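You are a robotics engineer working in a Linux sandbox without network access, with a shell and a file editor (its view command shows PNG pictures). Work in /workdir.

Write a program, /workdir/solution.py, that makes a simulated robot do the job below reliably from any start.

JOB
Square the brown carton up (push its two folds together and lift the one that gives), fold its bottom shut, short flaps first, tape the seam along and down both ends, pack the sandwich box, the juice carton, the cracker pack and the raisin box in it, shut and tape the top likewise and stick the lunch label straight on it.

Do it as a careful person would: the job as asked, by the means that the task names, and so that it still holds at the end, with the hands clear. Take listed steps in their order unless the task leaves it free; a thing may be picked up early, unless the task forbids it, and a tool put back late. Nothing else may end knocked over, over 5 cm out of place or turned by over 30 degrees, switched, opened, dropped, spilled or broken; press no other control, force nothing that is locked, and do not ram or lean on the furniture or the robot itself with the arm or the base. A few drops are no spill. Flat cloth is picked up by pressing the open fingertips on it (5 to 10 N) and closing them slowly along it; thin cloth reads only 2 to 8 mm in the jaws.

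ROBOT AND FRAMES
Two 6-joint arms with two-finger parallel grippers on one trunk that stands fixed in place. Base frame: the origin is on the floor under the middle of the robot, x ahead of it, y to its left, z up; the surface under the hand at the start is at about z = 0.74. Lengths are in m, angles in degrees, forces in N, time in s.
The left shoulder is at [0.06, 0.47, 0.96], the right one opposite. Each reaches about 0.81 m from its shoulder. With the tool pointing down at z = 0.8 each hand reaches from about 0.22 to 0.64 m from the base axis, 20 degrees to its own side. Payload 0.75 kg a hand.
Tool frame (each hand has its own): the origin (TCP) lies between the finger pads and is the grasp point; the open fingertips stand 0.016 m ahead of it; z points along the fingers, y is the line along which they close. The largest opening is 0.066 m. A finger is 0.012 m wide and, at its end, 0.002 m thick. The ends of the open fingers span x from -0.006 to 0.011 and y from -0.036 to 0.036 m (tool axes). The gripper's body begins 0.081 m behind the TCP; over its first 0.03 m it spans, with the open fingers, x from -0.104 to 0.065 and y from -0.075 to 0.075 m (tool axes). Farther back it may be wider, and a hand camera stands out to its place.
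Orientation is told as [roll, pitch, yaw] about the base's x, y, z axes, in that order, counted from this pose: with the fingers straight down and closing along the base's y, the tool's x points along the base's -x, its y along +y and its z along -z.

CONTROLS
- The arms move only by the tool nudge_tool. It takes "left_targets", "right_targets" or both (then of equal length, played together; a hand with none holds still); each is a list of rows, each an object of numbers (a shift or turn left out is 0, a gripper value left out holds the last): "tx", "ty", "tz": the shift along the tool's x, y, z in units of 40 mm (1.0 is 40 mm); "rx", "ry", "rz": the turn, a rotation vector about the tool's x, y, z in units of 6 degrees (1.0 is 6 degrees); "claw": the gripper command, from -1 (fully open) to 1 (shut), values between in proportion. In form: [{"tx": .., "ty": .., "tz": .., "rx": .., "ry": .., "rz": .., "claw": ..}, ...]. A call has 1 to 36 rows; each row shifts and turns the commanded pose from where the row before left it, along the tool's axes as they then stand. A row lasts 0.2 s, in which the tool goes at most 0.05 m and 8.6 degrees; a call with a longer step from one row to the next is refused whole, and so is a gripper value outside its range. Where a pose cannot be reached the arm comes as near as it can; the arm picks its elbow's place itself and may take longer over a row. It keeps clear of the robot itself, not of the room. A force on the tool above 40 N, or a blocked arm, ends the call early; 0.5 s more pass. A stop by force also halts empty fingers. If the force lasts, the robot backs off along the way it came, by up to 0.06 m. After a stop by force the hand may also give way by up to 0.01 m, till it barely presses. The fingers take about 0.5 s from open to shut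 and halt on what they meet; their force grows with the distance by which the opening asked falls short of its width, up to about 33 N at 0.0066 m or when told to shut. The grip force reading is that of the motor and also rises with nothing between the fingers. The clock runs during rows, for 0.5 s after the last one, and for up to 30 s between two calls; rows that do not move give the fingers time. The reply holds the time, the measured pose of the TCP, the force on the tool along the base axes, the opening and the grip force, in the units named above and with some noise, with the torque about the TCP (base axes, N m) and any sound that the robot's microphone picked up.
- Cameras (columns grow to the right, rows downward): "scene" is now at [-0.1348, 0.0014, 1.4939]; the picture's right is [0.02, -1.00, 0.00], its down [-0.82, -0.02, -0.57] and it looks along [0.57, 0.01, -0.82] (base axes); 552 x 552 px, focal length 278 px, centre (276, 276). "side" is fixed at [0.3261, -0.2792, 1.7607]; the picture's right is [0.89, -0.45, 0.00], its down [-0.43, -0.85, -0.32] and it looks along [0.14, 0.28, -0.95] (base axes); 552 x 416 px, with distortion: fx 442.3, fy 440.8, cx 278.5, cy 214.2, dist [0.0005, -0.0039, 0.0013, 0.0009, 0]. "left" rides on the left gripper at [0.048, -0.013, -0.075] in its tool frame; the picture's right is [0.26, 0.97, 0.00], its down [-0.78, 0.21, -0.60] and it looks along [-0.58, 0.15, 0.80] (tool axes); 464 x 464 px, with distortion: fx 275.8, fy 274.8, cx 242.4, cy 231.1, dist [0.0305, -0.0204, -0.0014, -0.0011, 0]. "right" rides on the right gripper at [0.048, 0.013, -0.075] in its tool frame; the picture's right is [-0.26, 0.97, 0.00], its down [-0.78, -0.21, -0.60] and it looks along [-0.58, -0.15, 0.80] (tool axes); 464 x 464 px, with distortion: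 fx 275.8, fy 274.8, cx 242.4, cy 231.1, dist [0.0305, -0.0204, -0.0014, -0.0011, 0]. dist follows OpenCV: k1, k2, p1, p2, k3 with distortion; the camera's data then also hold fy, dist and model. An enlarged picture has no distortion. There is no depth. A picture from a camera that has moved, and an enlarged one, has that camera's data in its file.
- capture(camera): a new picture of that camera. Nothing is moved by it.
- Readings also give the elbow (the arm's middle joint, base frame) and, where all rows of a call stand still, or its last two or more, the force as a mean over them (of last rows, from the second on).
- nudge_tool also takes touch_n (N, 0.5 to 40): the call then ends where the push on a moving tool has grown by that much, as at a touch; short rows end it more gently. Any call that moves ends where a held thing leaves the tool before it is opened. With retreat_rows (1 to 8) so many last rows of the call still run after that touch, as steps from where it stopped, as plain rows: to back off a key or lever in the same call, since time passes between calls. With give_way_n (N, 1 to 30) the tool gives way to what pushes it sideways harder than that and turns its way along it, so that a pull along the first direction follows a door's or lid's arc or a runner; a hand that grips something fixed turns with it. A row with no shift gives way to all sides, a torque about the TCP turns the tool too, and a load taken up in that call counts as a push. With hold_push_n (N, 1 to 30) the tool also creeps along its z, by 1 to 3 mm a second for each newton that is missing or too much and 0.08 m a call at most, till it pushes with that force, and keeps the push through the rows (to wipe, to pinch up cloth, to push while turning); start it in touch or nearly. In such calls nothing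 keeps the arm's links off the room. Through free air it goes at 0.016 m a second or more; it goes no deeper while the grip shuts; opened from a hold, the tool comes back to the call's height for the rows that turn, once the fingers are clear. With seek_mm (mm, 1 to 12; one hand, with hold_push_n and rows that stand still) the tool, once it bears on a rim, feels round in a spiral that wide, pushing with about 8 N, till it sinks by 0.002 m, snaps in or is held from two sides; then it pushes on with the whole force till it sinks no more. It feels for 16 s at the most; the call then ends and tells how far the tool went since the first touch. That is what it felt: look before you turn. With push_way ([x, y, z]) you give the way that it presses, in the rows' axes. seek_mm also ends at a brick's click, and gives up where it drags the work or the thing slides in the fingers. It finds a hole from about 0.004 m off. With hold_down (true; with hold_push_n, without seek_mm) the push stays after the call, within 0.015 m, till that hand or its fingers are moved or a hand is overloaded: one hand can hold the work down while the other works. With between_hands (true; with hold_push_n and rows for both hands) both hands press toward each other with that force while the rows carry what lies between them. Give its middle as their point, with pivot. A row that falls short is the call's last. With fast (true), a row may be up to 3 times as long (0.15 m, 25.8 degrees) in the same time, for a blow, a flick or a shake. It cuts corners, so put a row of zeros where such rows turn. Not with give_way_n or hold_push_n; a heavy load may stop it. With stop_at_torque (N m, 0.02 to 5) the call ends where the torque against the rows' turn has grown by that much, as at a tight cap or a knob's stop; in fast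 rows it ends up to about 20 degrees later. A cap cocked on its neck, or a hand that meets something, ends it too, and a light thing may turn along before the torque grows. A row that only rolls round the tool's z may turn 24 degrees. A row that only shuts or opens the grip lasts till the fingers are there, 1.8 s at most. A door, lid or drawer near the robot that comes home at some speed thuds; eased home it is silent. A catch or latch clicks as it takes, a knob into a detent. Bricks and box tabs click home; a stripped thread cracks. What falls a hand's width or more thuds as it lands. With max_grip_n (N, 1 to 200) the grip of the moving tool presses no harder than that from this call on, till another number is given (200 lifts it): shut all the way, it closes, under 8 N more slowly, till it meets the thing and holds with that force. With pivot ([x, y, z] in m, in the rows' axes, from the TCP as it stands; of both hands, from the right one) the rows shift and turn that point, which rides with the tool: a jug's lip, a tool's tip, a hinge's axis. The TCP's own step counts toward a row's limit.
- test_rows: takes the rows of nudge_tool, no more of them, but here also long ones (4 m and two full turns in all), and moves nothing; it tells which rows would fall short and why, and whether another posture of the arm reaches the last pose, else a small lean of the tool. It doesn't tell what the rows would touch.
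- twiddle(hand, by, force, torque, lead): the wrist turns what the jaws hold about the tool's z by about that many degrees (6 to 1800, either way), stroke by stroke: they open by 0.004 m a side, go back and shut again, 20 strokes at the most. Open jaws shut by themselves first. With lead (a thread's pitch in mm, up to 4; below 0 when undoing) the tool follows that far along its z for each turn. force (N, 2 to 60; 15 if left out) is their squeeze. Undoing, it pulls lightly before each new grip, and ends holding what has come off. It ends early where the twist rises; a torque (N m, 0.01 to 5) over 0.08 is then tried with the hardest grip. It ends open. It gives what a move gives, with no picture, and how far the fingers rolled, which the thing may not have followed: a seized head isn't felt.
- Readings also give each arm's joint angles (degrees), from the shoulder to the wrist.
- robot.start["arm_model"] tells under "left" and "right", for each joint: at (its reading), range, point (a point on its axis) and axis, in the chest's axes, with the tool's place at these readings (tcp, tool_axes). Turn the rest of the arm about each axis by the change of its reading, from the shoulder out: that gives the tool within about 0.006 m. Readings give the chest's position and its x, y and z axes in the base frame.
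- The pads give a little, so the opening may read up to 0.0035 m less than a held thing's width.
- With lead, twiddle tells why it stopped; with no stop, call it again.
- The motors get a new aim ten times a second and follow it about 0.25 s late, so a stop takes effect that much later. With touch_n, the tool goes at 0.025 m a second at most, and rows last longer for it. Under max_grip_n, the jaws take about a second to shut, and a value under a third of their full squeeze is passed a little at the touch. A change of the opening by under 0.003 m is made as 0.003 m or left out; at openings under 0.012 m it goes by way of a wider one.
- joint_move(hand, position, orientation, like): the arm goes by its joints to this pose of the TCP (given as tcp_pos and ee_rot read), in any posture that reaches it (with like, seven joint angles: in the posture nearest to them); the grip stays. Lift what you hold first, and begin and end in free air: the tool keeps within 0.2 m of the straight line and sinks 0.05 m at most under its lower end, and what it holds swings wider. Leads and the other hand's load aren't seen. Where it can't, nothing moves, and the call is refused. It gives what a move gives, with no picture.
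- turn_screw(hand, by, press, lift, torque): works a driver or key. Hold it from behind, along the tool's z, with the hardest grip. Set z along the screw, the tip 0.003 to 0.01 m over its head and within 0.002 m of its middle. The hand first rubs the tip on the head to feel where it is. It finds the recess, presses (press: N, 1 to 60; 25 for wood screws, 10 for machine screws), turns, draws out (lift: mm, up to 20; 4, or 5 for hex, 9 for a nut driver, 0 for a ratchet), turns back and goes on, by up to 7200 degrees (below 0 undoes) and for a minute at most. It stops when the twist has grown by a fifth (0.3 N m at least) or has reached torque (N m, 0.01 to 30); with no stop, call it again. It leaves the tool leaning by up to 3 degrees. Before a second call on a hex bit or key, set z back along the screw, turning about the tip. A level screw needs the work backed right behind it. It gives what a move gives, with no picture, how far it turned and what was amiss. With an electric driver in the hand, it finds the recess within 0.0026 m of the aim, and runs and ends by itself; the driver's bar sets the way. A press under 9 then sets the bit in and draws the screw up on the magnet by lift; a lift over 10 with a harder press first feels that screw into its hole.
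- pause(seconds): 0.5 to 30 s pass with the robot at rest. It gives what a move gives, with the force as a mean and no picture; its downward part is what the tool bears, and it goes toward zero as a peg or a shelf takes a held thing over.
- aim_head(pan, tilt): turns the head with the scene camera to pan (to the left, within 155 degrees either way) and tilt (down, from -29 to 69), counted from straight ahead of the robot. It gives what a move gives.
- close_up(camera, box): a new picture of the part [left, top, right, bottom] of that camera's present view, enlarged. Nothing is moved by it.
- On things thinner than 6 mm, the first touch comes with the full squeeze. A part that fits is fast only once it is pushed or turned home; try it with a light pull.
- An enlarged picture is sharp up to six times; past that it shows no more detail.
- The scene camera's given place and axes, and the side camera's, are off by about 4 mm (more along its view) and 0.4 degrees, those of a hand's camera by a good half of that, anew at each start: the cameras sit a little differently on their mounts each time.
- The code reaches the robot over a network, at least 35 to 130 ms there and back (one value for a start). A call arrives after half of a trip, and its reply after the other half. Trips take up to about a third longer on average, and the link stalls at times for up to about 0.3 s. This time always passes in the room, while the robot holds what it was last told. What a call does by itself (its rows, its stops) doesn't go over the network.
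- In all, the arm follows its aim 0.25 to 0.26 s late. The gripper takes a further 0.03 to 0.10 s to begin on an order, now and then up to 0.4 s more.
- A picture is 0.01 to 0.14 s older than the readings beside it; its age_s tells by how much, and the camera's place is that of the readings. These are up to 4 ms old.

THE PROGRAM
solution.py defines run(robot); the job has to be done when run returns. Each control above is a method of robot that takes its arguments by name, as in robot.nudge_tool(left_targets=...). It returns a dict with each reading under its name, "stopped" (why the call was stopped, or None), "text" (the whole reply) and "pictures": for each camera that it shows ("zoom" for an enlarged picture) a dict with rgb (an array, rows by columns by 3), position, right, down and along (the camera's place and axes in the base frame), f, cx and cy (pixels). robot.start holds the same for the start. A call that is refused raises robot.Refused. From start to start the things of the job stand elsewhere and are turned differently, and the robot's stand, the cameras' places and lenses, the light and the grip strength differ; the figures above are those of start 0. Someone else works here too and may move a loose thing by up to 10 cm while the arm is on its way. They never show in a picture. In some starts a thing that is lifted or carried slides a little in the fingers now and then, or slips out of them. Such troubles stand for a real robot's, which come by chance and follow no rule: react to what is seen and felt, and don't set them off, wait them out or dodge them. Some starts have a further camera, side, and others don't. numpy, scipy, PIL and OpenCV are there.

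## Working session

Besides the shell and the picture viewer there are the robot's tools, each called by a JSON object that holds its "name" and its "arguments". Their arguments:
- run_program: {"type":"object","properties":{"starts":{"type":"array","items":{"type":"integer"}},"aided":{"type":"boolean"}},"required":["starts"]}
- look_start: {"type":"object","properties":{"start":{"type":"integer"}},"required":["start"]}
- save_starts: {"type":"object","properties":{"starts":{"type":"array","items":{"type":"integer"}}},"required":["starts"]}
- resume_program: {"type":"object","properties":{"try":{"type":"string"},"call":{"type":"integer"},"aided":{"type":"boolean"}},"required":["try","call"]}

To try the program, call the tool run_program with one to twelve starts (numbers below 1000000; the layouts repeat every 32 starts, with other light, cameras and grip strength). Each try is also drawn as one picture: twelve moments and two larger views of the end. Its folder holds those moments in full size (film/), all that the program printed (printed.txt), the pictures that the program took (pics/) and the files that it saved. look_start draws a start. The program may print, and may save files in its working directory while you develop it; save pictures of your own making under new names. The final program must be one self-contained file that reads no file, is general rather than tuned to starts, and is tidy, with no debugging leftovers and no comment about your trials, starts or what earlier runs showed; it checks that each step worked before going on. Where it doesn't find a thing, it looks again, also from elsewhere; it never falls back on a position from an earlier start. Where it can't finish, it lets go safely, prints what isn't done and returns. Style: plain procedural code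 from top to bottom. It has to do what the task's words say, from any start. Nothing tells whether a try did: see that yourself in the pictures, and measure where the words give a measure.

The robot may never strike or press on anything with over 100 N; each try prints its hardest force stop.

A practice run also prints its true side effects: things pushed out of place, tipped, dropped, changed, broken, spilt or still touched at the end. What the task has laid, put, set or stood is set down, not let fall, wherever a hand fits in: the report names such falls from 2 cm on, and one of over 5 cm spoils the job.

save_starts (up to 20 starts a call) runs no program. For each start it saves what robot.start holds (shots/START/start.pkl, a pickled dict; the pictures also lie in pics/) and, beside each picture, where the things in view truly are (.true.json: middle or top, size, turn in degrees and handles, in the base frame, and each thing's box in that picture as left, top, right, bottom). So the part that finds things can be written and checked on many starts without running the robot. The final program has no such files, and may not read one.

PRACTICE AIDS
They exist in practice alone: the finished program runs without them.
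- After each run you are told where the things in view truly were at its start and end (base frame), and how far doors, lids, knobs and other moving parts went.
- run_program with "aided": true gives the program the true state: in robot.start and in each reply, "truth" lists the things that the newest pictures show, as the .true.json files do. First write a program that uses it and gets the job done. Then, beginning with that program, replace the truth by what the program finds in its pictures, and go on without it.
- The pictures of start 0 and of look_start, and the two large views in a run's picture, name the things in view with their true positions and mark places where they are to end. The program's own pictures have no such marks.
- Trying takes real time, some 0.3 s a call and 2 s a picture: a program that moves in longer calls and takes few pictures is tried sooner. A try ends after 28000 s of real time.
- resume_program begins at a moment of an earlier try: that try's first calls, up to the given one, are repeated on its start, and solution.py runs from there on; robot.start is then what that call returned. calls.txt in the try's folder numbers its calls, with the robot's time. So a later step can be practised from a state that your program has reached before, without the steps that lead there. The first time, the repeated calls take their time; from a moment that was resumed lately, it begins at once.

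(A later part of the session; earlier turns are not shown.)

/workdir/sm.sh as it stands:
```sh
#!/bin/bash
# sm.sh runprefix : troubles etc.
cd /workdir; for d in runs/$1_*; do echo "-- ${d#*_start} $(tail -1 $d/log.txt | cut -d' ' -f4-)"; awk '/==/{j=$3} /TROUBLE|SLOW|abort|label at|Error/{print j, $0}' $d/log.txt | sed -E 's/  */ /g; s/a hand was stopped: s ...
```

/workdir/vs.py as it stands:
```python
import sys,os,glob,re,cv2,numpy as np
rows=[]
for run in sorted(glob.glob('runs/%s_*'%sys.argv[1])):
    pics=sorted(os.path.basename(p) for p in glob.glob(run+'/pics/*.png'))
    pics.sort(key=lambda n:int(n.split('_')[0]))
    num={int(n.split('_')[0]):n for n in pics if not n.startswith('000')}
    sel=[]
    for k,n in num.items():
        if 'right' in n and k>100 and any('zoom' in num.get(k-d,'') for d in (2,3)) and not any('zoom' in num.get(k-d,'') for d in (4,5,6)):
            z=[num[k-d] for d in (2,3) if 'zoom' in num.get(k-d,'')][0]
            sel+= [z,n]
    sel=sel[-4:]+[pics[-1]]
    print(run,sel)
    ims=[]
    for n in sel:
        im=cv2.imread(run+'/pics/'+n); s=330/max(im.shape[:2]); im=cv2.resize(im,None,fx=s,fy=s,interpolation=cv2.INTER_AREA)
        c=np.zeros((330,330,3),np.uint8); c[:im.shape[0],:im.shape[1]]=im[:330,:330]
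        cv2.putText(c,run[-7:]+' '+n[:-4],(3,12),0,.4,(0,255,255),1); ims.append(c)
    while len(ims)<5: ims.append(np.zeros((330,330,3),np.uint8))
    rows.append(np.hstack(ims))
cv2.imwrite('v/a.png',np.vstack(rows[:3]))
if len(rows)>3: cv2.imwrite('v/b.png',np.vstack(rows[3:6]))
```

```bash
cd /workdir && ./sm.sh 107; python3 vs.py 107; cat src/10_vision.py src/20_flat.py
```

```text
-- 106 t=1006 cpu=60
17 [523] label at [-0.002 -0.024 1.875] label [ 1. -21. 53.] yaw 0.0 0 [0.844, 0.845] n523
-- 81 t=984 cpu=51
2 [110] TROUBLE astray left [-0. 0.002 0.008]
17 [523] label at [ 0.006 -0.021 1. ] label [ 8. -19. 53.] yaw 0.0 0 [0.844, 0.845] n523
-- 83 t=1013 cpu=47
17 [519] label at [ 0.001 -0.021 -0. ] label [ 4. -20. 53.] yaw 1.0 0 [0.845, 0.845] n519
-- 86 t=1011 cpu=54
12 [338] TROUBLE the raisin box has been moved
17 [530] label at [ 0.005 -0.018 -0. ] label [ 7. -18. 53.] yaw 0.0 0 [0.844, 0.845] n530
-- 88 t=998 cpu=50
17 [518] label at [ 0.002 -0.021 -0.75 ] label [ 3. -21. 53.] yaw 0.0 0 [0.845, 0.845] n518
-- 90 t=969 cpu=50
17 [516] label at [-0.003 -0.021 1. ] label [ 1. -20. 53.] yaw 1.0 0 [0.845, 0.845] n516
runs/107_start106 ['274_zoom.png', '276_right.png', '515_zoom.png', '517_right.png', '576_zoom.png']
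runs/107_start81 ['280_zoom.png', '282_right.png', '521_zoom.png', '523_right.png', '576_zoom.png']
runs/107_start83 ['272_zoom.png', '274_right.png', '510_zoom.png', '512_right.png', '570_zoom.png']
runs/107_start86 ['276_zoom.png', '278_right.png', '584_zoom.png']
runs/107_start88 ['275_zoom.png', '277_right.png', '513_zoom.png', '515_right.png', '572_zoom.png']
runs/107_start90 ['275_zoom.png', '277_right.png', '512_zoom.png', '514_right.png', '568_zoom.png']


# ----------------------------------------------------------------- cameras

LENS = vec(0.048, 0, -0.075)  # about where a hand's camera sits in its tool frame


def project(cam, points):
    d = np.asarray(points, float) - cam["position"]
    depth = np.maximum(d @ cam["along"], 0.01)
    x, y = d @ cam["right"] / depth, d @ cam["down"] / depth
    if cam.get("dist") is not None:
        k1, k2, p1, p2, _ = cam["dist"]
        r = np.minimum(x * x + y * y, 1.5)
        gain = 1 + k1 * r + k2 * r * r
        x, y = x * gain + 2 * p1 * x * y + p2 * (r + 2 * x * x), y * gain + p1 * (r + 2 * y * y) + 2 * p2 * x * y
    return np.stack([cam["cx"] + cam["f"] * x, cam["cy"] + cam.get("fy", cam["f"]) * y], -1)


def ray(cam, pixels):
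    pixels = np.asarray(pixels, float)
    x = x0 = (pixels[..., 0] - cam["cx"]) / cam["f"]
    y = y0 = (pixels[..., 1] - cam["cy"]) / cam.get("fy", cam["f"])
    if cam.get("dist") is not None:
        k1, k2, p1, p2, _ = cam["dist"]
        for _ in range(3):
            r = x * x + y * y
            gain = 1 + k1 * r + k2 * r * r
            x, y = (x0 - 2 * p1 * x * y - p2 * (r + 2 * x * x)) / gain, (y0 - p1 * (r + 2 * y * y) - 2 * p2 * x * y) / gain
    return np.multiply.outer(x, cam["right"]) + np.multiply.outer(y, cam["down"]) + cam["along"]


def on_level(cam, pixels, z):
    d = ray(cam, pixels)
    return cam["position"] + d * ((z - cam["position"][2]) / d[..., 2])[..., None]


def carried(cam, by):
    """The camera, moved by a rigid motion."""
    turned = {k: by[1] @ cam[k] for k in ("right", "down", "along")}
    return dict(cam, position=by[0] + by[1] @ cam["position"], **turned)


def remounted(cam, error):
    """The camera, shifted and turned in its own axes."""
    A = np.column_stack([cam["right"], cam["down"], cam["along"]])
    R = turn(A @ error[3:])
    return carried(cam, (cam["position"] - R @ cam["position"] + A @ error[:3], R))


def hand_camera(raw, offset, mount):
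    hand, q = raw["hand"], raw["joints"]
    return remounted(carried(raw, compose(forward(hand, q + offset), inverse(forward(hand, q)))), mount)


def raw_hand_picture(hand):
    picture = call("capture", camera=hand)["pictures"][hand]
    return dict(picture, hand=hand, joints=read_joints(hand))


def hand_picture(hand):
    return hand_camera(raw_hand_picture(hand), S["offset"][hand], S["mount"][hand])


def aim_head(pan, tilt):
    call("aim_head", pan=pan, tilt=tilt)
    S["view"] = call("capture", camera="scene")["pictures"]["scene"]


def raw_head_picture(point, radius):
    view = S["view"]
    half = int(np.clip(radius * view["f"] / ((point - view["position"]) @ view["along"]), 20, 270))
    u, v = np.clip(project(view, point), half, np.array(view["rgb"].shape[1::-1]) - half).astype(int).tolist()
    return call("close_up", camera="scene", box=[u - half, v - half, u + half, v + half])["pictures"]["zoom"]


def head_picture(point, radius):
    """An enlarged picture from the head of what lies round this point."""
    return remounted(raw_head_picture(point, radius), S["head"])


def shades(cam):
    """Per pixel: how far red outweighs blue, how far it outweighs green, and the brightness."""
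    if "shades" not in cam:
        f = cv2.GaussianBlur(cam["rgb"].astype(np.float32), (0, 0), 0.7)
        total = f.sum(2) + 12
        cam["shades"] = (f[..., 0] - f[..., 2]) / total, (f[..., 0] - f[..., 1]) / total, total / 3
    return cam["shades"]


def slab(origin, a, b, c):
    return origin + CORNERS @ np.array([a, b, c])


def cover(cam, solids):
    """The pixels that those of these convex solids take up that lie before the camera."""
    mask = np.zeros(cam["rgb"].shape[:2], np.uint8)
    for solid in solids[((solids - cam["position"]) @ cam["along"]).min(1) > 0.02]:
        hull = cv2.convexHull(np.clip(np.round((project(cam, solid) - 0.5) * 8), -3e4, 3e4).astype(np.int32))
        cv2.fillConvexPoly(mask, hull, 1, shift=3)
    return mask > 0


def grown(mask, by):
    kernel = cv2.getStructuringElement(cv2.MORPH_ELLIPSE, (2 * abs(by) + 1,) * 2)
    return (cv2.dilate if by > 0 else cv2.erode)(mask.astype(np.uint8), kernel) > 0


def outline(cam, solids, spacing=5):
    """Points on the outline of the solids: a function that gives them in space, their pixels and their normals."""
    height, width = cam["rgb"].shape[:2]
    sides, owner, part, normals = [], [], [], []
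    for k, corners in enumerate(project(cam, solids)):
        hull = cv2.convexHull(corners.astype(np.float32), returnPoints=False).ravel()
        a = corners[hull]
        d = np.roll(a, -1, 0) - a
        length = np.linalg.norm(d, axis=1) + 1e-9
        n = np.c_[d[:, 1], -d[:, 0]] / length[:, None]
        n *= np.sign(((a - corners.mean(0)) * n).sum(1))[:, None]
        sides.append((n, (a * n).sum(1)))
        for i, count in enumerate((np.minimum(length, 600) / spacing).astype(int)):
            owner += [(k, hull[i], hull[(i + 1) % len(hull)])] * count
            part += [(j + 0.5) / count for j in range(count)]
            normals += [n[i]] * count
    owner, part, normals = np.array(owner, int).reshape(-1, 3), np.array(part)[:, None], np.array(normals).reshape(-1, 2)

    def in_space(s):
        return s[owner[:, 0], owner[:, 1]] * (1 - part) + s[owner[:, 0], owner[:, 2]] * part

    pixels = project(cam, in_space(solids))
    keep = (pixels.min(1) > 3) & (pixels[:, 0] < width - 3) & (pixels[:, 1] < height - 3)
    for k, (n, reach) in enumerate(sides):
        keep &= (((pixels + 0.4 * normals) @ n.T - reach).max(1) > 0) | (owner[:, 0] == k)
    owner, part = owner[keep], part[keep]
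    return in_space, pixels[keep], normals[keep]


def edge_offsets(inside, usable, pixels, normals, reach):
    """How far along each normal `inside` turns negative, and whether it does so within reach."""
    s = np.arange(-reach - 3, reach + 3.01, 0.5)
    at = pixels[:, None] + normals[:, None] * s[None, :, None] - 0.5
    at = [at[..., 1], at[..., 0]]
    v = map_coordinates(inside, at, order=1, mode="nearest")
    ok = map_coordinates(usable.astype(np.float32), at, order=1) > 0.9
    here, there = v[:, 6:-7], v[:, 7:-6]
    edge = (here > 0) & (there <= 0) & (v[:, :-13] > 0) & (v[:, 13:] < 0) & ok[:, :-13] & ok[:, 13:] & ok[:, 6:-7]
    offset = s[6:-7] + 0.5 * here / np.maximum(here - there, 1e-6)
    best = np.arange(len(v)), np.where(edge, np.abs(offset), 1e3).argmin(1)
    return offset[best], edge[best]


def fit_outlines(views, start, spread, reaches, mean=None):
    """Adjust numbers till model outlines lie on the edges seen.

    A view is (model, inside, usable, numbers): model(x) gives a camera and solids and depends on x[numbers].
    Returns the numbers and, per view, the share and the count of outline points that found their edge.
    """
    x, spread = np.array(start, float), np.array(spread, float)
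    mean = x.copy() if mean is None else mean
    for reach in reaches:
        blocks = []
        for model, inside, usable, numbers in views:
            in_space, pixels, normals = outline(*model(x))
            offset, found = edge_offsets(inside, usable, pixels, normals, reach)
            slopes = np.zeros((len(pixels), len(x)))
            for i in numbers:
                cam, solids = model(x + np.eye(len(x))[i] * spread[i] / 100)
                slopes[:, i] = ((project(cam, in_space(solids)) - pixels) * normals).sum(1) * 100
            blocks.append((slopes[found], offset[found], usable[pixels[:, 1].astype(int), pixels[:, 0].astype(int)].sum()))
        J, r, d = np.vstack([b[0] for b in blocks]), np.concatenate([b[1] for b in blocks]), np.zeros(len(x))
        for _ in range(8):
            w = 1 / (1 + ((r - J @ d) / max(0.8, reach / 6)) ** 2) ** 2 / 9
            d = np.linalg.solve(J.T @ (J * w[:, None]) + np.eye(len(x)), J.T @ (w * r) - (x - mean) / spread)
        x += d * spread
    hits = np.array([(np.abs(offset - slopes @ d) < 1.8).sum() for slopes, offset, _ in blocks])
    return x, hits / np.maximum([b[2] for b in blocks], 1), hits


def past_deck(cam):
    """The pixels in which the robot's own deck does not hide the table."""
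    return on_level(cam, np.dstack(np.indices(cam["rgb"].shape[:2])[::-1]), DECK[2])[..., 0] > DECK[0] + 0.004


def card_colour(cam, solids):
    """`inside` and `usable` for brown card, from the colours on and round the solids."""
    warm, red, light = shades(cam)
    body = cover(cam, solids)
    on = body & (light > 0.45 * np.percentile(light, 85))
    if on.sum() < 50:
        return np.full(warm.shape, -1, np.float32), np.zeros(warm.shape, bool)
    level = np.median(light[on])
    around = grown(body, 30) & ~body & (light > 0.9 * level)
    plain = np.percentile(warm[around], 30) if around.any() else 0.03
    card = max(np.median(warm[on]), plain + 0.05)
    return warm - (card + plain) / 2, (light > 0.4 * level) & (red < np.median(red[on]) + 0.09) & past_deck(cam)


def plan_view(cam, centre, half, z, scale):
    """The picture redrawn from above for things at height z, and the place of each of its pixels."""
    dy, dx = np.meshgrid(np.arange(half[1], -half[1], -scale), np.arange(half[0], -half[0], -scale))
    places = np.dstack([centre[0] + dx, centre[1] + dy, np.full_like(dx, z)])
    at = (project(cam, places) - 0.5).astype(np.float32)
    return {"rgb": cv2.remap(cam["rgb"], at[..., 0], at[..., 1], cv2.INTER_LINEAR)}, places


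def blobs(mask, least):
    count, labels, stats, _ = cv2.connectedComponentsWithStats(mask.astype(np.uint8), connectivity=4)
    order = sorted(range(1, count), key=lambda k: -stats[k, cv2.CC_STAT_AREA])
    return [labels == k for k in order if stats[k, cv2.CC_STAT_AREA] >= least]


def bounding_box(points):
    """Middle, long side, short side and the long side's direction of the least rectangle round these places."""
    (x, y), (a, b), angle = cv2.minAreaRect((points[:, :2] * 1000).astype(np.float32))
    return vec(x, y, 0) / 1000, max(a, b) / 1000, min(a, b) / 1000, angle if a >= b else angle + 90


# the range of hues, and the least saturation at each of them
COLOURS = {"red": ((-16, 11), (0.28, 0.28)), "orange": ((12, 28), (0.33, 0.33)), "yellow": ((34, 42, 46, 76), (0.62, 0.55, 0.14, 0.14)),
           "blue": ((-155, -125), (0.27, 0.27)), "green": ((105, 160), (0.25, 0.25)), "tape": ((20, 40), (0.56, 0.56)),
           "card": ((20, 46), (0.2, 0.2))}
GLARING = {"orange": (44, 0.22, 0.55), "card": (62, 0.18, 0.45)}  # where red is blown out: the highest hue, the range of saturations


def hsv(cam):
    """Hue, saturation and brightness, with the colour cast taken out and the whitest things at about 1."""
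    if "hsv" not in cam:
        f = cv2.GaussianBlur(cam["rgb"].astype(np.float32), (0, 0), 0.7) + 1
        top, light = f.max(2), np.percentile(f.max(2), 90)
        plain = (f.min(2) > 0.75 * top) & (top > 0.5 * light) & (top < 250)
        white = np.median(f[plain] / top[plain, None], 0) if plain.sum() > 500 else np.ones(3)
        hue, saturation, value = cv2.split(cv2.cvtColor((f / white / light).astype(np.float32), cv2.COLOR_RGB2HSV))
        cam["hsv"] = wrap(hue), saturation, value
    return cam["hsv"]


def colour(cam, name):
    hue, saturation, value = hsv(cam)
    found = (saturation > np.interp(hue, *COLOURS[name], left=2, right=2)) & (value > 0.13)
    if name in GLARING:
        highest, palest, fullest = GLARING[name]
        found |= (cam["rgb"][..., 0] >= 245) & (hue > COLOURS[name][0][0]) & (hue < highest) & (saturation > palest) & (saturation < fullest)
    return found.astype(np.float32)


def under(cam, weights, solids):
    """The sum of the weights over the pixels that these convex solids take up, and the count of those pixels."""
    points = project(cam, solids) - 0.5
    low = np.clip(np.floor(points.min((0, 1))), 0, weights.shape[::-1]).astype(int)
    high = np.clip(np.ceil(points.max((0, 1))) + 1, 0, weights.shape[::-1]).astype(int)
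    if np.any(high <= low):
        return 0.0, 1
    mask = np.zeros((high - low)[::-1], np.uint8)
    for corners in np.clip(np.round((points - low) * 8), -3e4, 3e4).astype(np.int32):
        cv2.fillConvexPoly(mask, cv2.convexHull(corners), 1, shift=3)
    count = cv2.countNonZero(mask)
    return cv2.mean(weights[low[1]:high[1], low[0]:high[0]], mask)[0] * count, max(count, 1)


def share(cam, weights, solids):
    total, count = under(cam, weights, solids)
    return total / count


def climb(score, start, steps, rounds=5):
    """The numbers near the start that score best, by a pattern search with ever smaller steps."""
    x, best = np.array(start, float), score(np.array(start, float))
    for size in 0.5 ** np.arange(rounds):
        for _ in range(12):
            before = best
            for d in np.diag(steps)[np.array(steps) > 0] * size:
                for sign in (1, -1):
                    value = score(x + sign * d)
                    if value > best:
                        x, best = x + sign * d, value
                        break
            if best == before:
                break
    return x, best


def scattered(cam, mask, near, radius, spacing):
    """Places round this one and level with it, so far apart, that are seen on the mask."""
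    offsets = np.arange(-radius, radius + 1e-6, spacing)
    plan = near + np.stack(np.meshgrid(offsets, offsets, [0]), -1).reshape(-1, 3)
    at = project(cam, plan) - 0.5
    return plan[(map_coordinates(mask, [at[:, 1], at[:, 0]], order=1) > 0.5) & (np.linalg.norm(plan - near, axis=1) <= radius)]


def best_of(score, starts, steps, keep=3):
    """Climb from the most promising starts."""
    return max([climb(score, x, steps, 3) for x in sorted(starts, key=score)[-keep:]], key=lambda found: found[1], default=(None, -9))


def looking_at(hand, point, way, distance, dip=0.725):
    """The tool pose from which the hand's camera sees the point this way, at this slope toward the fingers."""
    R = axes(way, x=-Z) @ axes(vec(-dip, -0.26 * dip * SIDE[hand], 1), x=X).T
    return point - distance * way - R @ LENS, R


def views_of(hand, point, radius):
    """Pictures of what lies round this point: from the head, and then from a hand above it."""
    yield head_picture(point, radius)
    park(*HANDS)
    yield head_picture(point, radius)
    for distance, (azimuth, tilt) in product((0.42, 0.32), ((0, 20), (-40, 35), (40, 35))):
        q = ease(hand, [looking_at(hand, point, heading(bearing(hand, point) + azimuth, tilt), distance, 0.33)])[0]
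        if q is not None and clearance(hand, q, obstacles(hand)) > 0.02:
            travel(hand, q, None if hand in S["held"] else 0.066)
            yield hand_picture(hand)


def seek(name, find, hand, point, radius):
    for cam in views_of(hand, point, radius):
        found = find(cam)
        if found is not None:
            return found
    raise Trouble(f"the {name} is not to be seen")


# ------------------------------------------- the flat carton and calibration

LONG, SHORT, HIGH, FLAP, CARD = 0.21, 0.15, 0.101, 0.0755, 0.004
TIP = HIGH / 2 + FLAP
FLAT = (0.18, TIP)  # half the sides of the flat carton


def flat_solids(x, y, yaw):
    """The walls and flaps of the flat carton; yaw runs from its left fold to its right one."""
    short, long, left, solids = SHORT * vec(cosd(2), 0, sind(2)), LONG * X, vec(-0.18, 0, CARD), []
    for start, along, half in ((-0.18 * X, long, TIP), (0.03 * X, short, TIP - CARD), (left, short, TIP - CARD), (left + short, long, TIP)):
        solids.append(slab(start - HIGH / 2 * Y, along, HIGH * Y, CARD * Z))
        solids.append(slab(start + 0.003 * unit(along) - half * Y, along - 0.006 * unit(along), 2 * half * Y, CARD * Z))
    return np.array(solids) @ rz(yaw).T + vec(x, y, TABLE)


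def rough_flat_carton(cam):
    """The flat carton as the largest even brown rectangle on the table."""
    plan, places = plan_view(cam, vec(0.42, -0.03), (0.32, 0.42), TABLE + 0.01, 0.003)
    warm, red, light = shades(plan)
    bright = light > 0.75 * np.percentile(light, 90)
    table = np.percentile(warm[bright], 25)
    best = None
    for step_up in (0.04, 0.07, 0.1):
        brown = (warm > table + step_up) & (red < 0.72 * warm + 0.02) & (light > 0.5 * np.percentile(light, 90))
        brown = grown(grown(grown(brown, 2), -14), 12)
        for blob in blobs(brown, 3000)[:2]:
            middle, a, b, angle = bounding_box(places[blob])
            miss = abs(a - 0.357) + abs(b - 0.252)
            if best is None or miss < best[0]:
                best = miss, vec(middle[0], middle[1], wrap(angle + 90, 180) - 90)
    return best[1] if best and best[0] < 0.14 else None


def find_flat_carton():
    for _ in range(3):
        raw = raw_head_picture(vec(0.42, -0.03, TABLE), 0.36)
        cam = remounted(raw, S["head"])
        guess = rough_flat_carton(cam)
        if guess is not None:
            view = (lambda x: (cam, flat_solids(*x)), *card_colour(cam, flat_solids(*guess)), range(3))
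            x, agreement, _ = fit_outlines([view], guess, (0.03, 0.03, 10), (30, 20, 10, 5, 3))
            if agreement[0] > 0.3:
                return x, raw
        park(*HANDS)
    raise Trouble("the flat carton is not to be seen")


def calibration_postures(hand, middle):
    """Well-spread postures of the wrist from which the hand's camera has the whole carton in view."""
    s = SIDE[hand]
    sight = vec(-0.44, -0.19 * s, 0.88)
    options = []
    for azimuth in range(-180, 180, 30):
        for tilt in (15, 35, 50):
            way = heading(bearing(hand, middle) + azimuth, tilt)
            for roll in range(0, 360, 45):
                R = axes(way, x=Z + 0.01 * X) @ rz(roll) @ axes(sight, x=X).T
                pose = (middle - 0.4 * way - R @ LENS, R)
                if 0.2 < pose[0][0] < 0.5 and pose[0][2] > 0.92 and s * pose[0][1] < 0.1 and R[2, 2] < 0.1:
                    options += [q for q in postures(hand, pose, 8) if abs(q[3]) < 100 and abs(q[4]) > 20 and q[2] > 40]
    wishes = ((0, 80, 0), (70, 60, 90), (-20, 60, 140), (-70, 50, -30), (0, 45, -120), (40, -45, 60))
    return [min(options, key=lambda q: norm((q[3:] - wish) * (1, 1.3, 0.6))) for wish in wishes]


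def calibrate():
    """Find the offsets of the joints and of the cameras by looking at the flat carton with all of them."""
    park(*HANDS)
    aim_head(0, 50)
    flat, raw = find_flat_carton()
    shots = {}
    for hand in HANDS + HANDS:
        if hand in shots:
            continue
        pictures = []
        for q in calibration_postures(hand, vec(flat[0], flat[1], TABLE)):
            travel(hand, q)
            pictures.append(raw_hand_picture(hand))
        park(hand)
        before, (flat, raw) = flat, find_flat_carton()
        if norm((flat - before) * (1, 1, 0.003)) < 0.004:
            shots[hand] = (flat, raw, pictures)
    if len(shots) < 2:
        raise Trouble("the carton does not lie still")
    solve_calibration(shots)


def solve_calibration(shots):
    spread = np.r_[[0.004] * 3, [0.4] * 3, np.tile(np.r_[0.02, 0.02, 3, 1, 0.5, 0.5, 3, 1.5, 3, [0.0023] * 3, [0.25] * 3], 2)]
    start, views = np.zeros(36), []
    for k, (hand, (flat, raw, pictures)) in zip((6, 21), shots.items()):
        start[k:k + 3] = flat
        solids = flat_solids(*flat)
        views.append((lambda x, k=k, raw=raw: (remounted(raw, x[:6]), flat_solids(*x[k:k + 3])),
                      *card_colour(raw, solids), [*range(6), *range(k, k + 3)]))
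        for p in pictures:
            views.append((lambda x, k=k, p=p: (hand_camera(p, x[k + 3:k + 9], x[k + 9:k + 15]), flat_solids(*x[k:k + 3])),
                          *card_colour(p, solids), range(k, k + 15)))
    x, agreement, _ = fit_outlines(views, start, spread, (40, 30, 18, 10, 5, 3, 3))
    if np.median(agreement) < 0.5:
        raise Trouble("the cameras do not agree about the carton")
    S["head"] = x[:6]
    for k, hand in zip((6, 21), shots):
        S["offset"][hand], S["mount"][hand] = x[k + 3:k + 9], x[k + 9:k + 15]
        S["aim"][hand] = S["aim"][hand] + S["offset"][hand]
    note_carton("on its side", x[21:24], 88)
    note("calibrated", np.median(agreement))
```

View /workdir/v/a.png

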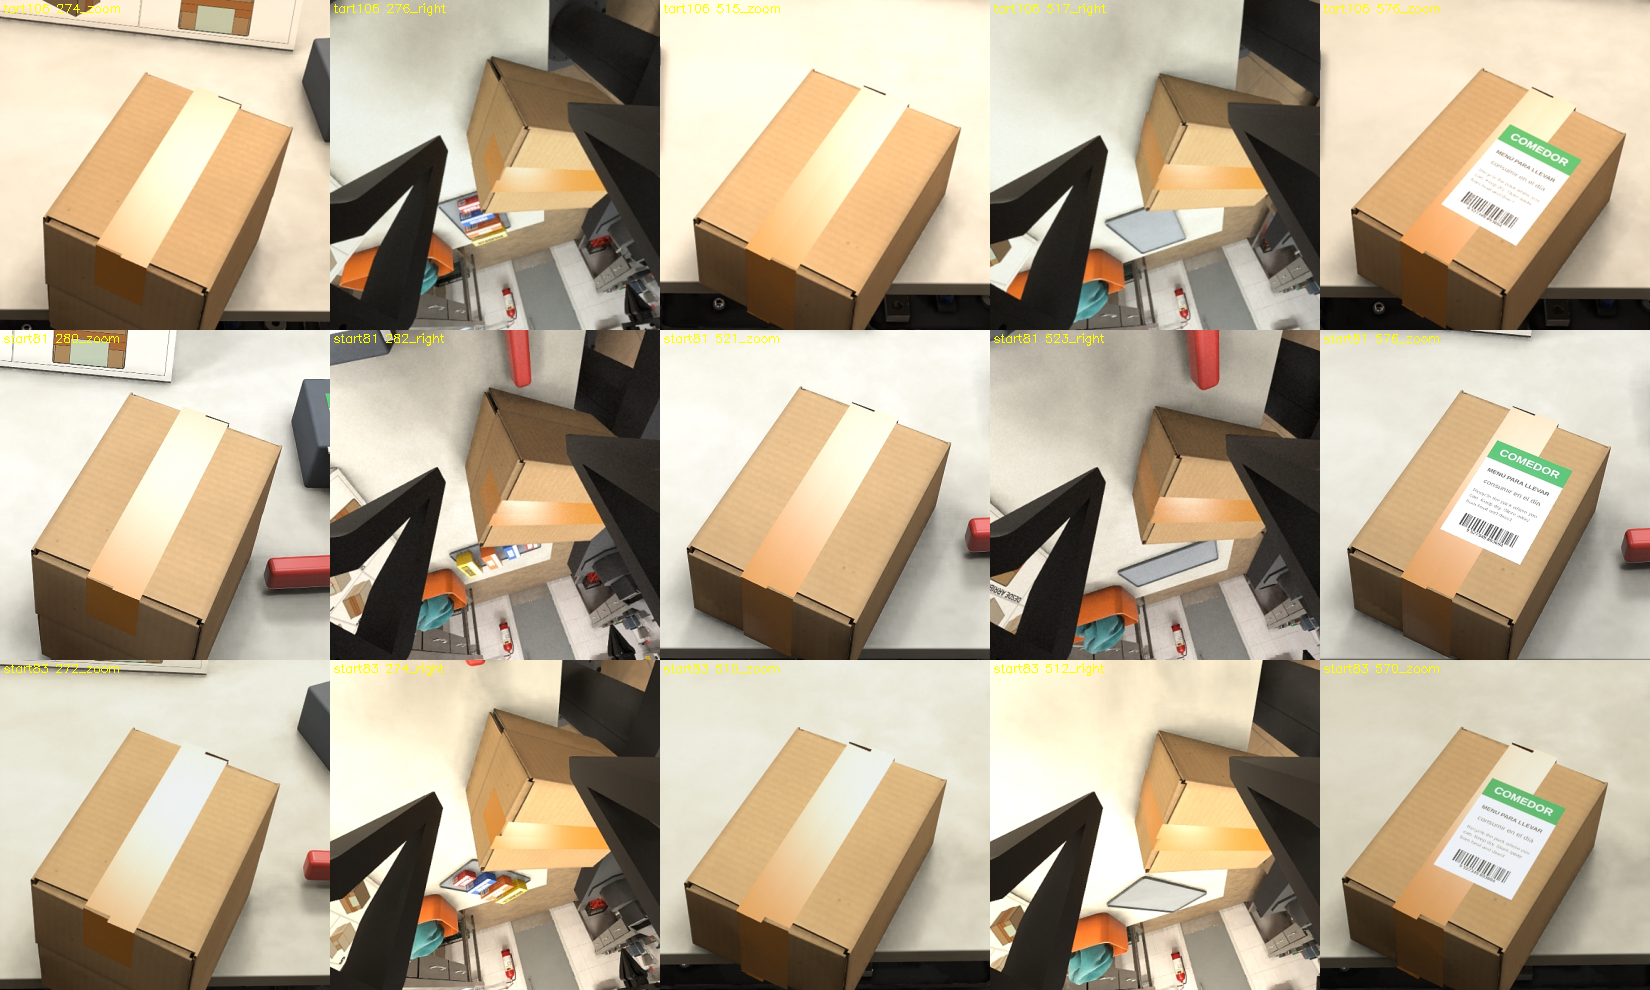

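```bash
cd /workdir && cat src/30_things.py src/40_carton.py
```

```text
# --------------------------------------------------------- the loose things

def block(centre, sides):
    return (centre + (CORNERS - 0.5) * sides)[None]


def drum(x, y, radius, low, high):
    return np.array([[(x + radius * cosd(a), y + radius * sind(a), z) for a in range(0, 360, 18) for z in (low, high)]])


def lying(x, z):
    """The pose of a thing from its place and yaw on the table."""
    return vec(x[0], x[1], z), rz(x[2])


def numbers_of(pose):
    return vec(pose[0][0], pose[0][1], atand(pose[1][1, 0], pose[1][0, 0]))


PACKS = {"sandwich box": ("yellow", vec(0.125, 0.052, 0.04)), "juice carton": ("orange", vec(0.118, 0.047, 0.038)),
         "cracker pack": ("blue", vec(0.1, 0.045, 0.028)), "raisin box": ("red", vec(0.062, 0.042, 0.022))}
TRAY_TOP, GUN_LEVEL, LABEL_LEVEL = TABLE + 0.004, TABLE + 0.029, TABLE + 0.075
LEFT_SIDE, RIGHT_SIDE = vec(0.42, 0.33, TABLE), vec(0.43, -0.33, TABLE)
ROLLER, ROLLER_RADIUS = vec(0.1415, -0.0505, 0), 0.012
HANDLE = block(vec(-0.093, -0.017, 0), (0.128, 0.02, 0.03))
ROLL, HUB = drum(0.033, 0.0105, 0.054, -0.023, 0.025), drum(0.033, 0.0105, 0.037, 0.024, 0.025)
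LABEL, LABEL_BAND = block(0 * X, (0.114, 0.076, 0)), block(0.045 * X, (0.024, 0.076, 0))


def settle(cam, parts, pose, steps=(0.004, 0.004, 2)):
    """The pose on the table, near this one, at which the solids of all parts best cover their weights."""
    def score(x):
        return sum(under(cam, weights, placed(lying(x, pose[0][2]), solids))[0] for weights, solids in parts)

    return lying(climb(score, numbers_of(pose), steps)[0], pose[0][2])


def stands_out(cam, mask, pose, solid, margin):
    """How much more of the mask lies on the solid than on and round it."""
    wider = solid + np.sign(solid - solid.mean(1)) * (margin, margin, 0)
    return share(cam, mask, placed(pose, solid)) - share(cam, mask, placed(pose, wider))


def pack_weights(cam, name, near):
    """Above zero on the patches of a pack's colour and of about its size, stripes and letters filled in; zero on the carton."""
    carton = grown(cover(cam, S["carton solids"]), 4)
    mask = np.zeros_like(carton)
    for patch in blobs(colour(cam, PACKS[name][0]) * ~carton, 30):
        if bounding_box(on_level(cam, np.argwhere(patch)[::3, ::-1], near[2]))[1] < 0.21:
            mask |= patch
    stripe = int(min(0.012 * cam["f"] / norm(near - cam["position"]), 35))
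    return (grown(grown(mask, stripe), -stripe) - np.float32(0.3)) * ~carton


def find_pack(cam, name, near, radius):
    solid = block(0 * X, PACKS[name][1])
    near = vec(near[0], near[1], TRAY_TOP + PACKS[name][1][2] / 2)
    weights = pack_weights(cam, name, near)
    own = (weights > 0).astype(np.float32)
    starts = [vec(p[0], p[1], yaw) for p in scattered(cam, own, near, radius, 0.014) for yaw in range(0, 180, 30)]
    x, score = best_of(lambda x: stands_out(cam, own, lying(x, near[2]), solid, 0.018), starts, (0.008, 0.008, 8))
    pose = settle(cam, [(weights, solid)], lying(x, near[2])) if score > 0.25 else None
    return pose if pose and share(cam, own, placed(pose, solid)) > 0.6 else None


def note_pack(name, pose):
    S["at"][name] = pose
    mark(name, pose, -PACKS[name][1] / 2, PACKS[name][1] / 2)


def look_for_packs():
    """Find the one blue thing, and then the other packs and the tray beside it."""
    blue = seek("cracker pack", lambda cam: find_pack(cam, "cracker pack", LEFT_SIDE, 0.36), "left", LEFT_SIDE, 0.34)[0]
    for name in PACKS:
        note_pack(name, seek(name, lambda cam: find_pack(cam, name, blue, 0.18), "left", blue, 0.24))
    a, b = S["at"]["sandwich box"][0], S["at"]["raisin box"][0]
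    tray = vec(*(a + b)[:2] / 2, atand(*(a - b)[1::-1]))
    mark("tray", lying(tray, TABLE), (-0.148, -0.085, 0), (0.152, 0.085, 0.01))
    S["left edge"] = footprint(tray, (0.15, 0.085))[:, 1].max() + 0.04


def gun_parts(cam):
    red, tape = colour(cam, "red"), colour(cam, "tape")
    return [(2 * red - 1, HANDLE), (red - 0.5, HUB), (np.maximum(red, tape) - 0.5, ROLL)]


def find_gun(cam):
    red, tape = colour(cam, "red"), colour(cam, "tape")

    def score(x):
        pose = lying(x, GUN_LEVEL)
        return stands_out(cam, red, pose, HANDLE, 0.02) + share(cam, red, placed(pose, HUB)) / 2 + share(cam, tape, placed(pose, ROLL))

    handles = scattered(cam, red, vec(0.35, -0.28, GUN_LEVEL), 0.3, 0.016)
    x, best = best_of(score, [vec(*(p - rz(yaw) @ HANDLE[0].mean(0))[:2], yaw) for p in handles for yaw in range(-150, -20, 15)], (0.008, 0.008, 4))
    return settle(cam, gun_parts(cam), lying(x, GUN_LEVEL)) if best > 1.15 else None


def note_gun(pose):
    S["at"]["gun"] = pose
    mark("gun", pose, (-0.03, -0.06, -0.029), (0.154, 0.065, 0.029))
    mark("gun handle", pose, (-0.157, -0.027, -0.029), (-0.03, -0.007, 0.015))


def look_for_gun():
    near = seek("tape gun", find_gun, "right", RIGHT_SIDE, 0.33)
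    cam = head_picture(near[0], 0.18)
    note_gun(settle(cam, gun_parts(cam), near))


def label_parts(cam):
    green = colour(cam, "green")
    return [(np.maximum(green, hsv(cam)[2] > 0.68) - 0.5, LABEL), (green - 0.5, LABEL_BAND)]


def find_label(cam, near, radius, yaws=range(-75, 76, 15)):
    """The label lying level with this place; its x runs from the white end to the green one."""
    parts, bands = label_parts(cam), scattered(cam, colour(cam, "green"), near, radius, 0.01)
    starts = [vec(*(p - 0.045 * heading(yaw))[:2], yaw) for p in bands for yaw in yaws]
    x, score = best_of(lambda x: sum(share(cam, weights, placed(lying(x, near[2]), solid)) for weights, solid in parts), starts, (0.006, 0.006, 6))
    return settle(cam, parts, lying(x, near[2])) if score > 0.45 else None


def look_for_feeder():
    near = seek("label", lambda cam: find_label(cam, vec(0.53, -0.3, LABEL_LEVEL), 0.3), "right", RIGHT_SIDE, 0.33)
    cam = head_picture(near[0], 0.11)
    S["at"]["label"] = settle(cam, label_parts(cam), near)
    mark("feeder", S["at"]["label"], (-0.057, -0.06, -0.075), (0.086, 0.06, 0.001))


def look_for_table_edge():
    """Find where the bright table top begins in front of the robot, and keep the work off its back."""
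    plan, places = plan_view(head_picture(vec(0.3, 0, TABLE), 0.45), vec(0.3, 0), (0.14, 0.4), TABLE, 0.003)
    light = shades(plan)[2]
    bright = (light > 0.8 * np.percentile(light[:15], 85)).mean(1) > 0.1
    S["edge"] = places[np.argmin(np.r_[bright[:-1], False]), 0, 0]
    back = max(0.58, S["edge"] + 0.34, footprint(S["carton"], FLAT)[:, 0].max() + 0.01)
    mark("back", (back * X + TABLE * Z, np.eye(3)), (0, -0.22), (0.3, 0.21, 0.27))


def look_for_brown_things():
    """Note what the head sees of the carton's colour that is not the carton."""
    cam = head_picture(vec(0.5, -0.03, TABLE + 0.08), 0.45)
    others = grown(grown(colour(cam, "card") > 0, -1), 3) & ~grown(cover(cam, flat_solids(*S["carton"])), 8)
    S["brown things"] = cam, others.astype(np.float32)


def survey():
    look_for_brown_things()
    look_for_table_edge()
    look_for_packs()
    look_for_gun()
    look_for_feeder()


# -------------------------------------------------------- seeing the carton
# Its axes: the origin in the middle of the walls, x along the seam, z toward the end that is being worked on.
# Its numbers: place and yaw, the skew of its short walls, the angles of the two short and the two long flaps at that end.

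ON_FLAPS, ON_BOTTOM, ON_SIDE, ON_END = TABLE + vec(0.126, 0.052, 0.079, 0.109)  # heights of the origin
END, FLANK, LID = 0.109, 0.079, 0.053  # from the origin to a short wall, a long wall and the shut flaps
SHORT_RIM, LONG_RIM = 0.0465, 0.0505  # from the origin to the flaps' hinges
OPEN, SHUT = (0, 0, 0, 0), (90, 90, 90, 90)
HIDDEN = 0.232  # up to here the robot itself hides the table from its head
TOWARD_ROBOT = (np.zeros(3), ry(-90))
EDGES = np.array([(0, 4), (1, 5), (2, 6), (3, 7), (0, 1), (2, 3), (4, 5), (6, 7)])  # the long edges of a plate


def carton_plates(skew, upper, lower):
    """The walls and the flaps in the carton's axes; long flaps that are folded press the short ones down."""
    upper = np.r_[np.maximum(upper[:2], np.interp(max(upper[2:]), (15, 30, 90), (-90, 80, 90))), upper[2:]]
    slant, plates = vec(sind(skew), cosd(skew), 0), []
    for k, s in enumerate((-1, 1, -1, 1)):
        along, length, rim, middle = (slant, SHORT, SHORT_RIM, s * LONG / 2 * X) if k < 2 else (-X, LONG, LONG_RIM, s * SHORT / 2 * slant)
        out = s * vec(along[1], -along[0], 0)
        hinge = middle + CARD / 2 * out
        plates.append((hinge, length * along, CARD * out, 2 * rim * Z))
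        for up, angle in ((Z, upper[k]), (-Z, lower[k])):
            way, face = cosd(angle) * up - sind(angle) * out, sind(angle) * up + cosd(angle) * out
            plates.append((hinge + rim * up + FLAP / 2 * way, (length - 0.006) * along, CARD * face, FLAP * way))
    plates = np.array(plates)
    return plates[:, :1] + (CORNERS - 0.5) @ plates[:, 1:]


def carton_shape(stance, x):
    height, R, lower = {"on its side": (TABLE + SHORT / 2 * cosd(x[3]) + CARD, rx(90), OPEN), "bottom up": (ON_FLAPS, np.eye(3), OPEN),
                        "on its end": (ON_END, ry(-90) @ rz(x[3]), SHUT), "upright": (ON_BOTTOM, np.eye(3), SHUT)}[stance]
    return placed((vec(x[0], x[1], height), rz(x[2]) @ R), carton_plates(x[3], x[4:], lower))


def edge_points(plates):
    a, b = plates[:, EDGES[:, 0], None], plates[:, EDGES[:, 1], None]
    return a + (b - a) * np.linspace(0.05, 0.95, 10)[:, None]


def in_sight(cam, plates):
    """Which points on the plates' edges neither a plate nor the robot hides."""
    points, middles = edge_points(plates), plates.mean(1)[:, None]
    to_cube = np.linalg.inv(plates[:, [4, 2, 1]] - plates[:, :1])
    start = (points.reshape(-1, 3) - middles) @ to_cube
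    way = (cam["position"] - middles) @ to_cube - start + 1e-9
    half = np.sign(way) * (0.498, 0.45, 0.498)
    hidden = np.maximum(((-half - start) / way).max(2), 0) < ((half - start) / way).min(2)
    return ~hidden.any(0).reshape(points.shape[:3]) & (on_level(cam, project(cam, points), TABLE)[..., 0] > HIDDEN)


def carton_clues(cam):
    """Per pixel: whether it shows card, and the doubled direction of the edges near it, spread ever less widely."""
    if "clues" not in cam:
        card = colour(cam, "card")
        places = on_level(cam, np.dstack(np.indices(card.shape)[::-1]), TABLE)
        survey_cam, others = S["brown things"]
        own = 1 - cv2.remap(others, project(survey_cam, places).astype(np.float32), None, cv2.INTER_LINEAR)
        light = np.sqrt(cv2.GaussianBlur(cam["rgb"].astype(np.float32).mean(2), (0, 0), 0.8) + 10)
        gx, gy = (cv2.Sobel(light, -1, *order) * 100 for order in ((1, 0), (0, 1)))
        lines = (cv2.Canny(gx.astype(np.int16), gy.astype(np.int16), 80, 130, L2gradient=True) > 0) * np.exp(2j * np.arctan2(gy, gx))
        fields = [2.5 * s * cv2.GaussianBlur(np.dstack([lines.real, lines.imag]).astype(np.float32), (0, 0), s) for s in (5, 2.5, 1)]
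        arms = cover(cam, np.concatenate([placed(pose, block(0 * X, 2 * half)) for h in HANDS for pose, half in arm_boxes(h)]))
        glare = grown(grown(card * own > 0.5, 45), -45) & (min(S["flaps"]) > 75)  # tape and label on a shut carton
        cam["clues"] = card * own - (1 - card) * (hsv(cam)[2] > 0.3) * (places[..., 0] > HIDDEN) * ~grown(arms, 6) * ~glare, fields
    return cam["clues"]


def likeness(cam, plates, sharpness=2, shown=None):
    """How well the plates cover the card in the picture and lie on its edges, in pixels."""
    card, fields = carton_clues(cam)
    pixels = project(cam, edge_points(plates)).astype(np.float32) - 0.5
    along = (pixels[:, :, 1:2] - pixels[:, :, :1]) @ (1, 1j) + 1e-9
    found = cv2.remap(fields[sharpness], pixels.reshape(-1, 10, 2), None, cv2.INTER_LINEAR).reshape(pixels.shape) @ (1, -1j)
    match = np.clip(-(found * (along / np.abs(along)) ** 2).real, 0, 1)
    return under(cam, card, plates)[0] + 2 * (np.abs(along) * (match - 0.4))[in_sight(cam, plates) if shown is None else shown].sum()


def mismatch(cam, plates):
    """The share of the picture along the plates' outline that is wrongly card or wrongly none."""
    card, body = carton_clues(cam)[0], grown(grown(cover(cam, plates), 4), -4)
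    rim = np.r_[-card[grown(body, -2) & ~grown(body, -14)], card[grown(body, 14) & ~grown(body, 2)]]
    return (rim > 0).sum() / max((rim != 0).sum(), 1) if body.any() and (card[body] > 0).mean() > 0.4 else 1.0


def fit_carton(cam, stance, start, free=True):
    """The numbers near the start that suit the picture best; unless `free`, only place and yaw change."""
    steps = np.r_[0.008, 0.008, 4, (6, 0, 0, 0, 0) if stance == "on its side" else (2, 6, 6, 6, 6)] * np.maximum(np.arange(8) < 3, free)
    x = climb(lambda x: under(cam, carton_clues(cam)[0], carton_shape(stance, x))[0], start, np.r_[0.012, 0.012, 6, [0] * 5], 2)[0]
    trust = np.r_[0, 0, 0, 1, np.where(start[4:] > 80, 10, 1)]  # shut flaps tend to stay so
    for sharpness in range(3):
        def score(x, shown=None):
            overbent = np.maximum(np.r_[-4 - x[3], x[4:] - 92], 0).sum()
            return likeness(cam, carton_shape(stance, x), sharpness, shown) - trust @ np.abs(x - start) - 120 * overbent

        for flaps in ((4, 5), (6, 7), 4, 5, 6, 7) if steps[4] and sharpness < 2 else ():
            x = max([x] + [np.where(np.isin(range(8), flaps), angle, x) for angle in range(0, 91, 9)], key=score)
        shown = in_sight(cam, carton_shape(stance, x))
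        x = climb(lambda x: score(x, shown), x, steps / 2 ** sharpness, 2)[0]
    return x


def note_carton(stance, place, skew=0, flaps=OPEN):
    S["stance"], S["carton"], S["skew"], S["flaps"] = stance, np.array(place[:3], float), skew, np.array(flaps, float)
    S["carton solids"] = carton_shape(stance, np.r_[place[:3], skew, flaps])
    corners = carton_shape(stance, np.r_[0, 0, 0, skew, flaps]).reshape(-1, 3)
    mark("carton", lying(place, 0), corners.min(0), corners.max(0))


def carton_picture():
    return head_picture(vec(*S["carton"][:2], TABLE + 0.08), 0.29)


def see_carton(*stances):
    """Find in which of these stances the carton is, and where."""
    park(*HANDS)
    for far in (0, 0.07, 0.14):
        cam, fits = carton_picture(), []
        for stance in stances:
            forms = [(skew, *OPEN) for skew in (88, 45, 0)] if stance == "on its side" else [(0, *S["flaps"] * (stance == S["stance"]))]
            starts = [np.r_[S["carton"] + (a, b, yaw), form] for form in forms for a in {-far, 0, far} for b in {-far, 0, far}
                      for yaw in (range(-75, 91, 15) if far else [0])]
            starts.sort(key=lambda x: under(cam, carton_clues(cam)[0], carton_shape(stance, x))[0])
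            for x in (fit_carton(cam, stance, start) for start in starts[-4:]):
                fits.append((likeness(cam, carton_shape(stance, x)), stance, x))
        _, stance, x = max(fits, key=lambda fit: fit[0])
        seen(cam, fits)
        if mismatch(cam, carton_shape(stance, x)) < (0.12 + 0.04 * min(S["misses"], 2) if far else 0.07):
            note_carton(stance, x, x[3], x[4:])
            return stance
    S["misses"] += 1
    raise Trouble("the carton is not to be seen " + " or ".join(stances))


def standing(place=None):
    return lying(S["carton"] if place is None else place, ON_BOTTOM if S["stance"] == "upright" else ON_FLAPS)


def see_standing(stance, facing):
    """The pose of the standing carton, its x about the given way."""
    see_carton(stance)
    if abs(wrap(S["carton"][2] - facing)) > 90:
        note_carton(stance, S["carton"] + (0, 0, 180), S["skew"], S["flaps"][[1, 0, 3, 2]])
    S["carton"][2] = facing + wrap(S["carton"][2] - facing)
    return standing()


def confirm_carton():
    """With the hands all but on the carton, see that it is still where it was."""
    cam, before = carton_picture(), np.r_[S["carton"], S["skew"], S["flaps"]]
    now = fit_carton(cam, S["stance"], before, free=False)
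    gain = likeness(cam, carton_shape(S["stance"], now)) - likeness(cam, carton_shape(S["stance"], before))
    note("confirm", ((now - before)[:3] * (1000, 1000, 1)).round(), round(gain))
    if norm((now - before)[:3] * (1, 1, 0.002)) > 0.009 and gain > 1000:
        S["carton"] = now[:3]
        raise Trouble("the carton has been moved")


# ------------------------------------------------- choosing where to work

def best_place(cost, wish, steps):
    """The numbers near those wished for at which the cost is least."""
    def score(x):
        return -cost(x) - 0.02 * np.sum(((x - wish) / np.maximum(steps, 1e-9)) ** 2)

    x, value = climb(score, wish, steps, 3)
    if value < -2:
        others = [wish + 3 * (vec(*k) - 1) * steps for k in np.ndindex(*[3] * len(wish))]
        x, value = max((x, value), best_of(score, others, steps, 2), key=lambda found: found[1])
    note("place", x, round(cost(x), 2))
    return x


def bowed_way(start, goal, cost):
    """Places from the start to the goal, on a way that bows out to where they cost least."""
    def way(bulge):
        return [start + (goal - start) * t + np.r_[bulge, 0] * sind(180 * t) for t in np.linspace(0, 1, 9)]

    return way(best_place(lambda bulge: sum(cost(x) for x in way(bulge)[1:-1]) + 2000 * bulge @ bulge, vec(0, 0), (0.015, 0.015)))


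def cramped(x, support):
    """A penalty for a standing carton that is near other things, or whose middle is not so far in from the table's edge."""
    ground = footprint(x, (END, FLANK))
    return 4 * crowding(ground) + 4 * lack(gap_to(ground, BODY), 0.01) + 20 * lack(x[0] - S["edge"], support)


def strains(ways):
    return sum(strain(hand, way) for hand, way in ways.items())
```

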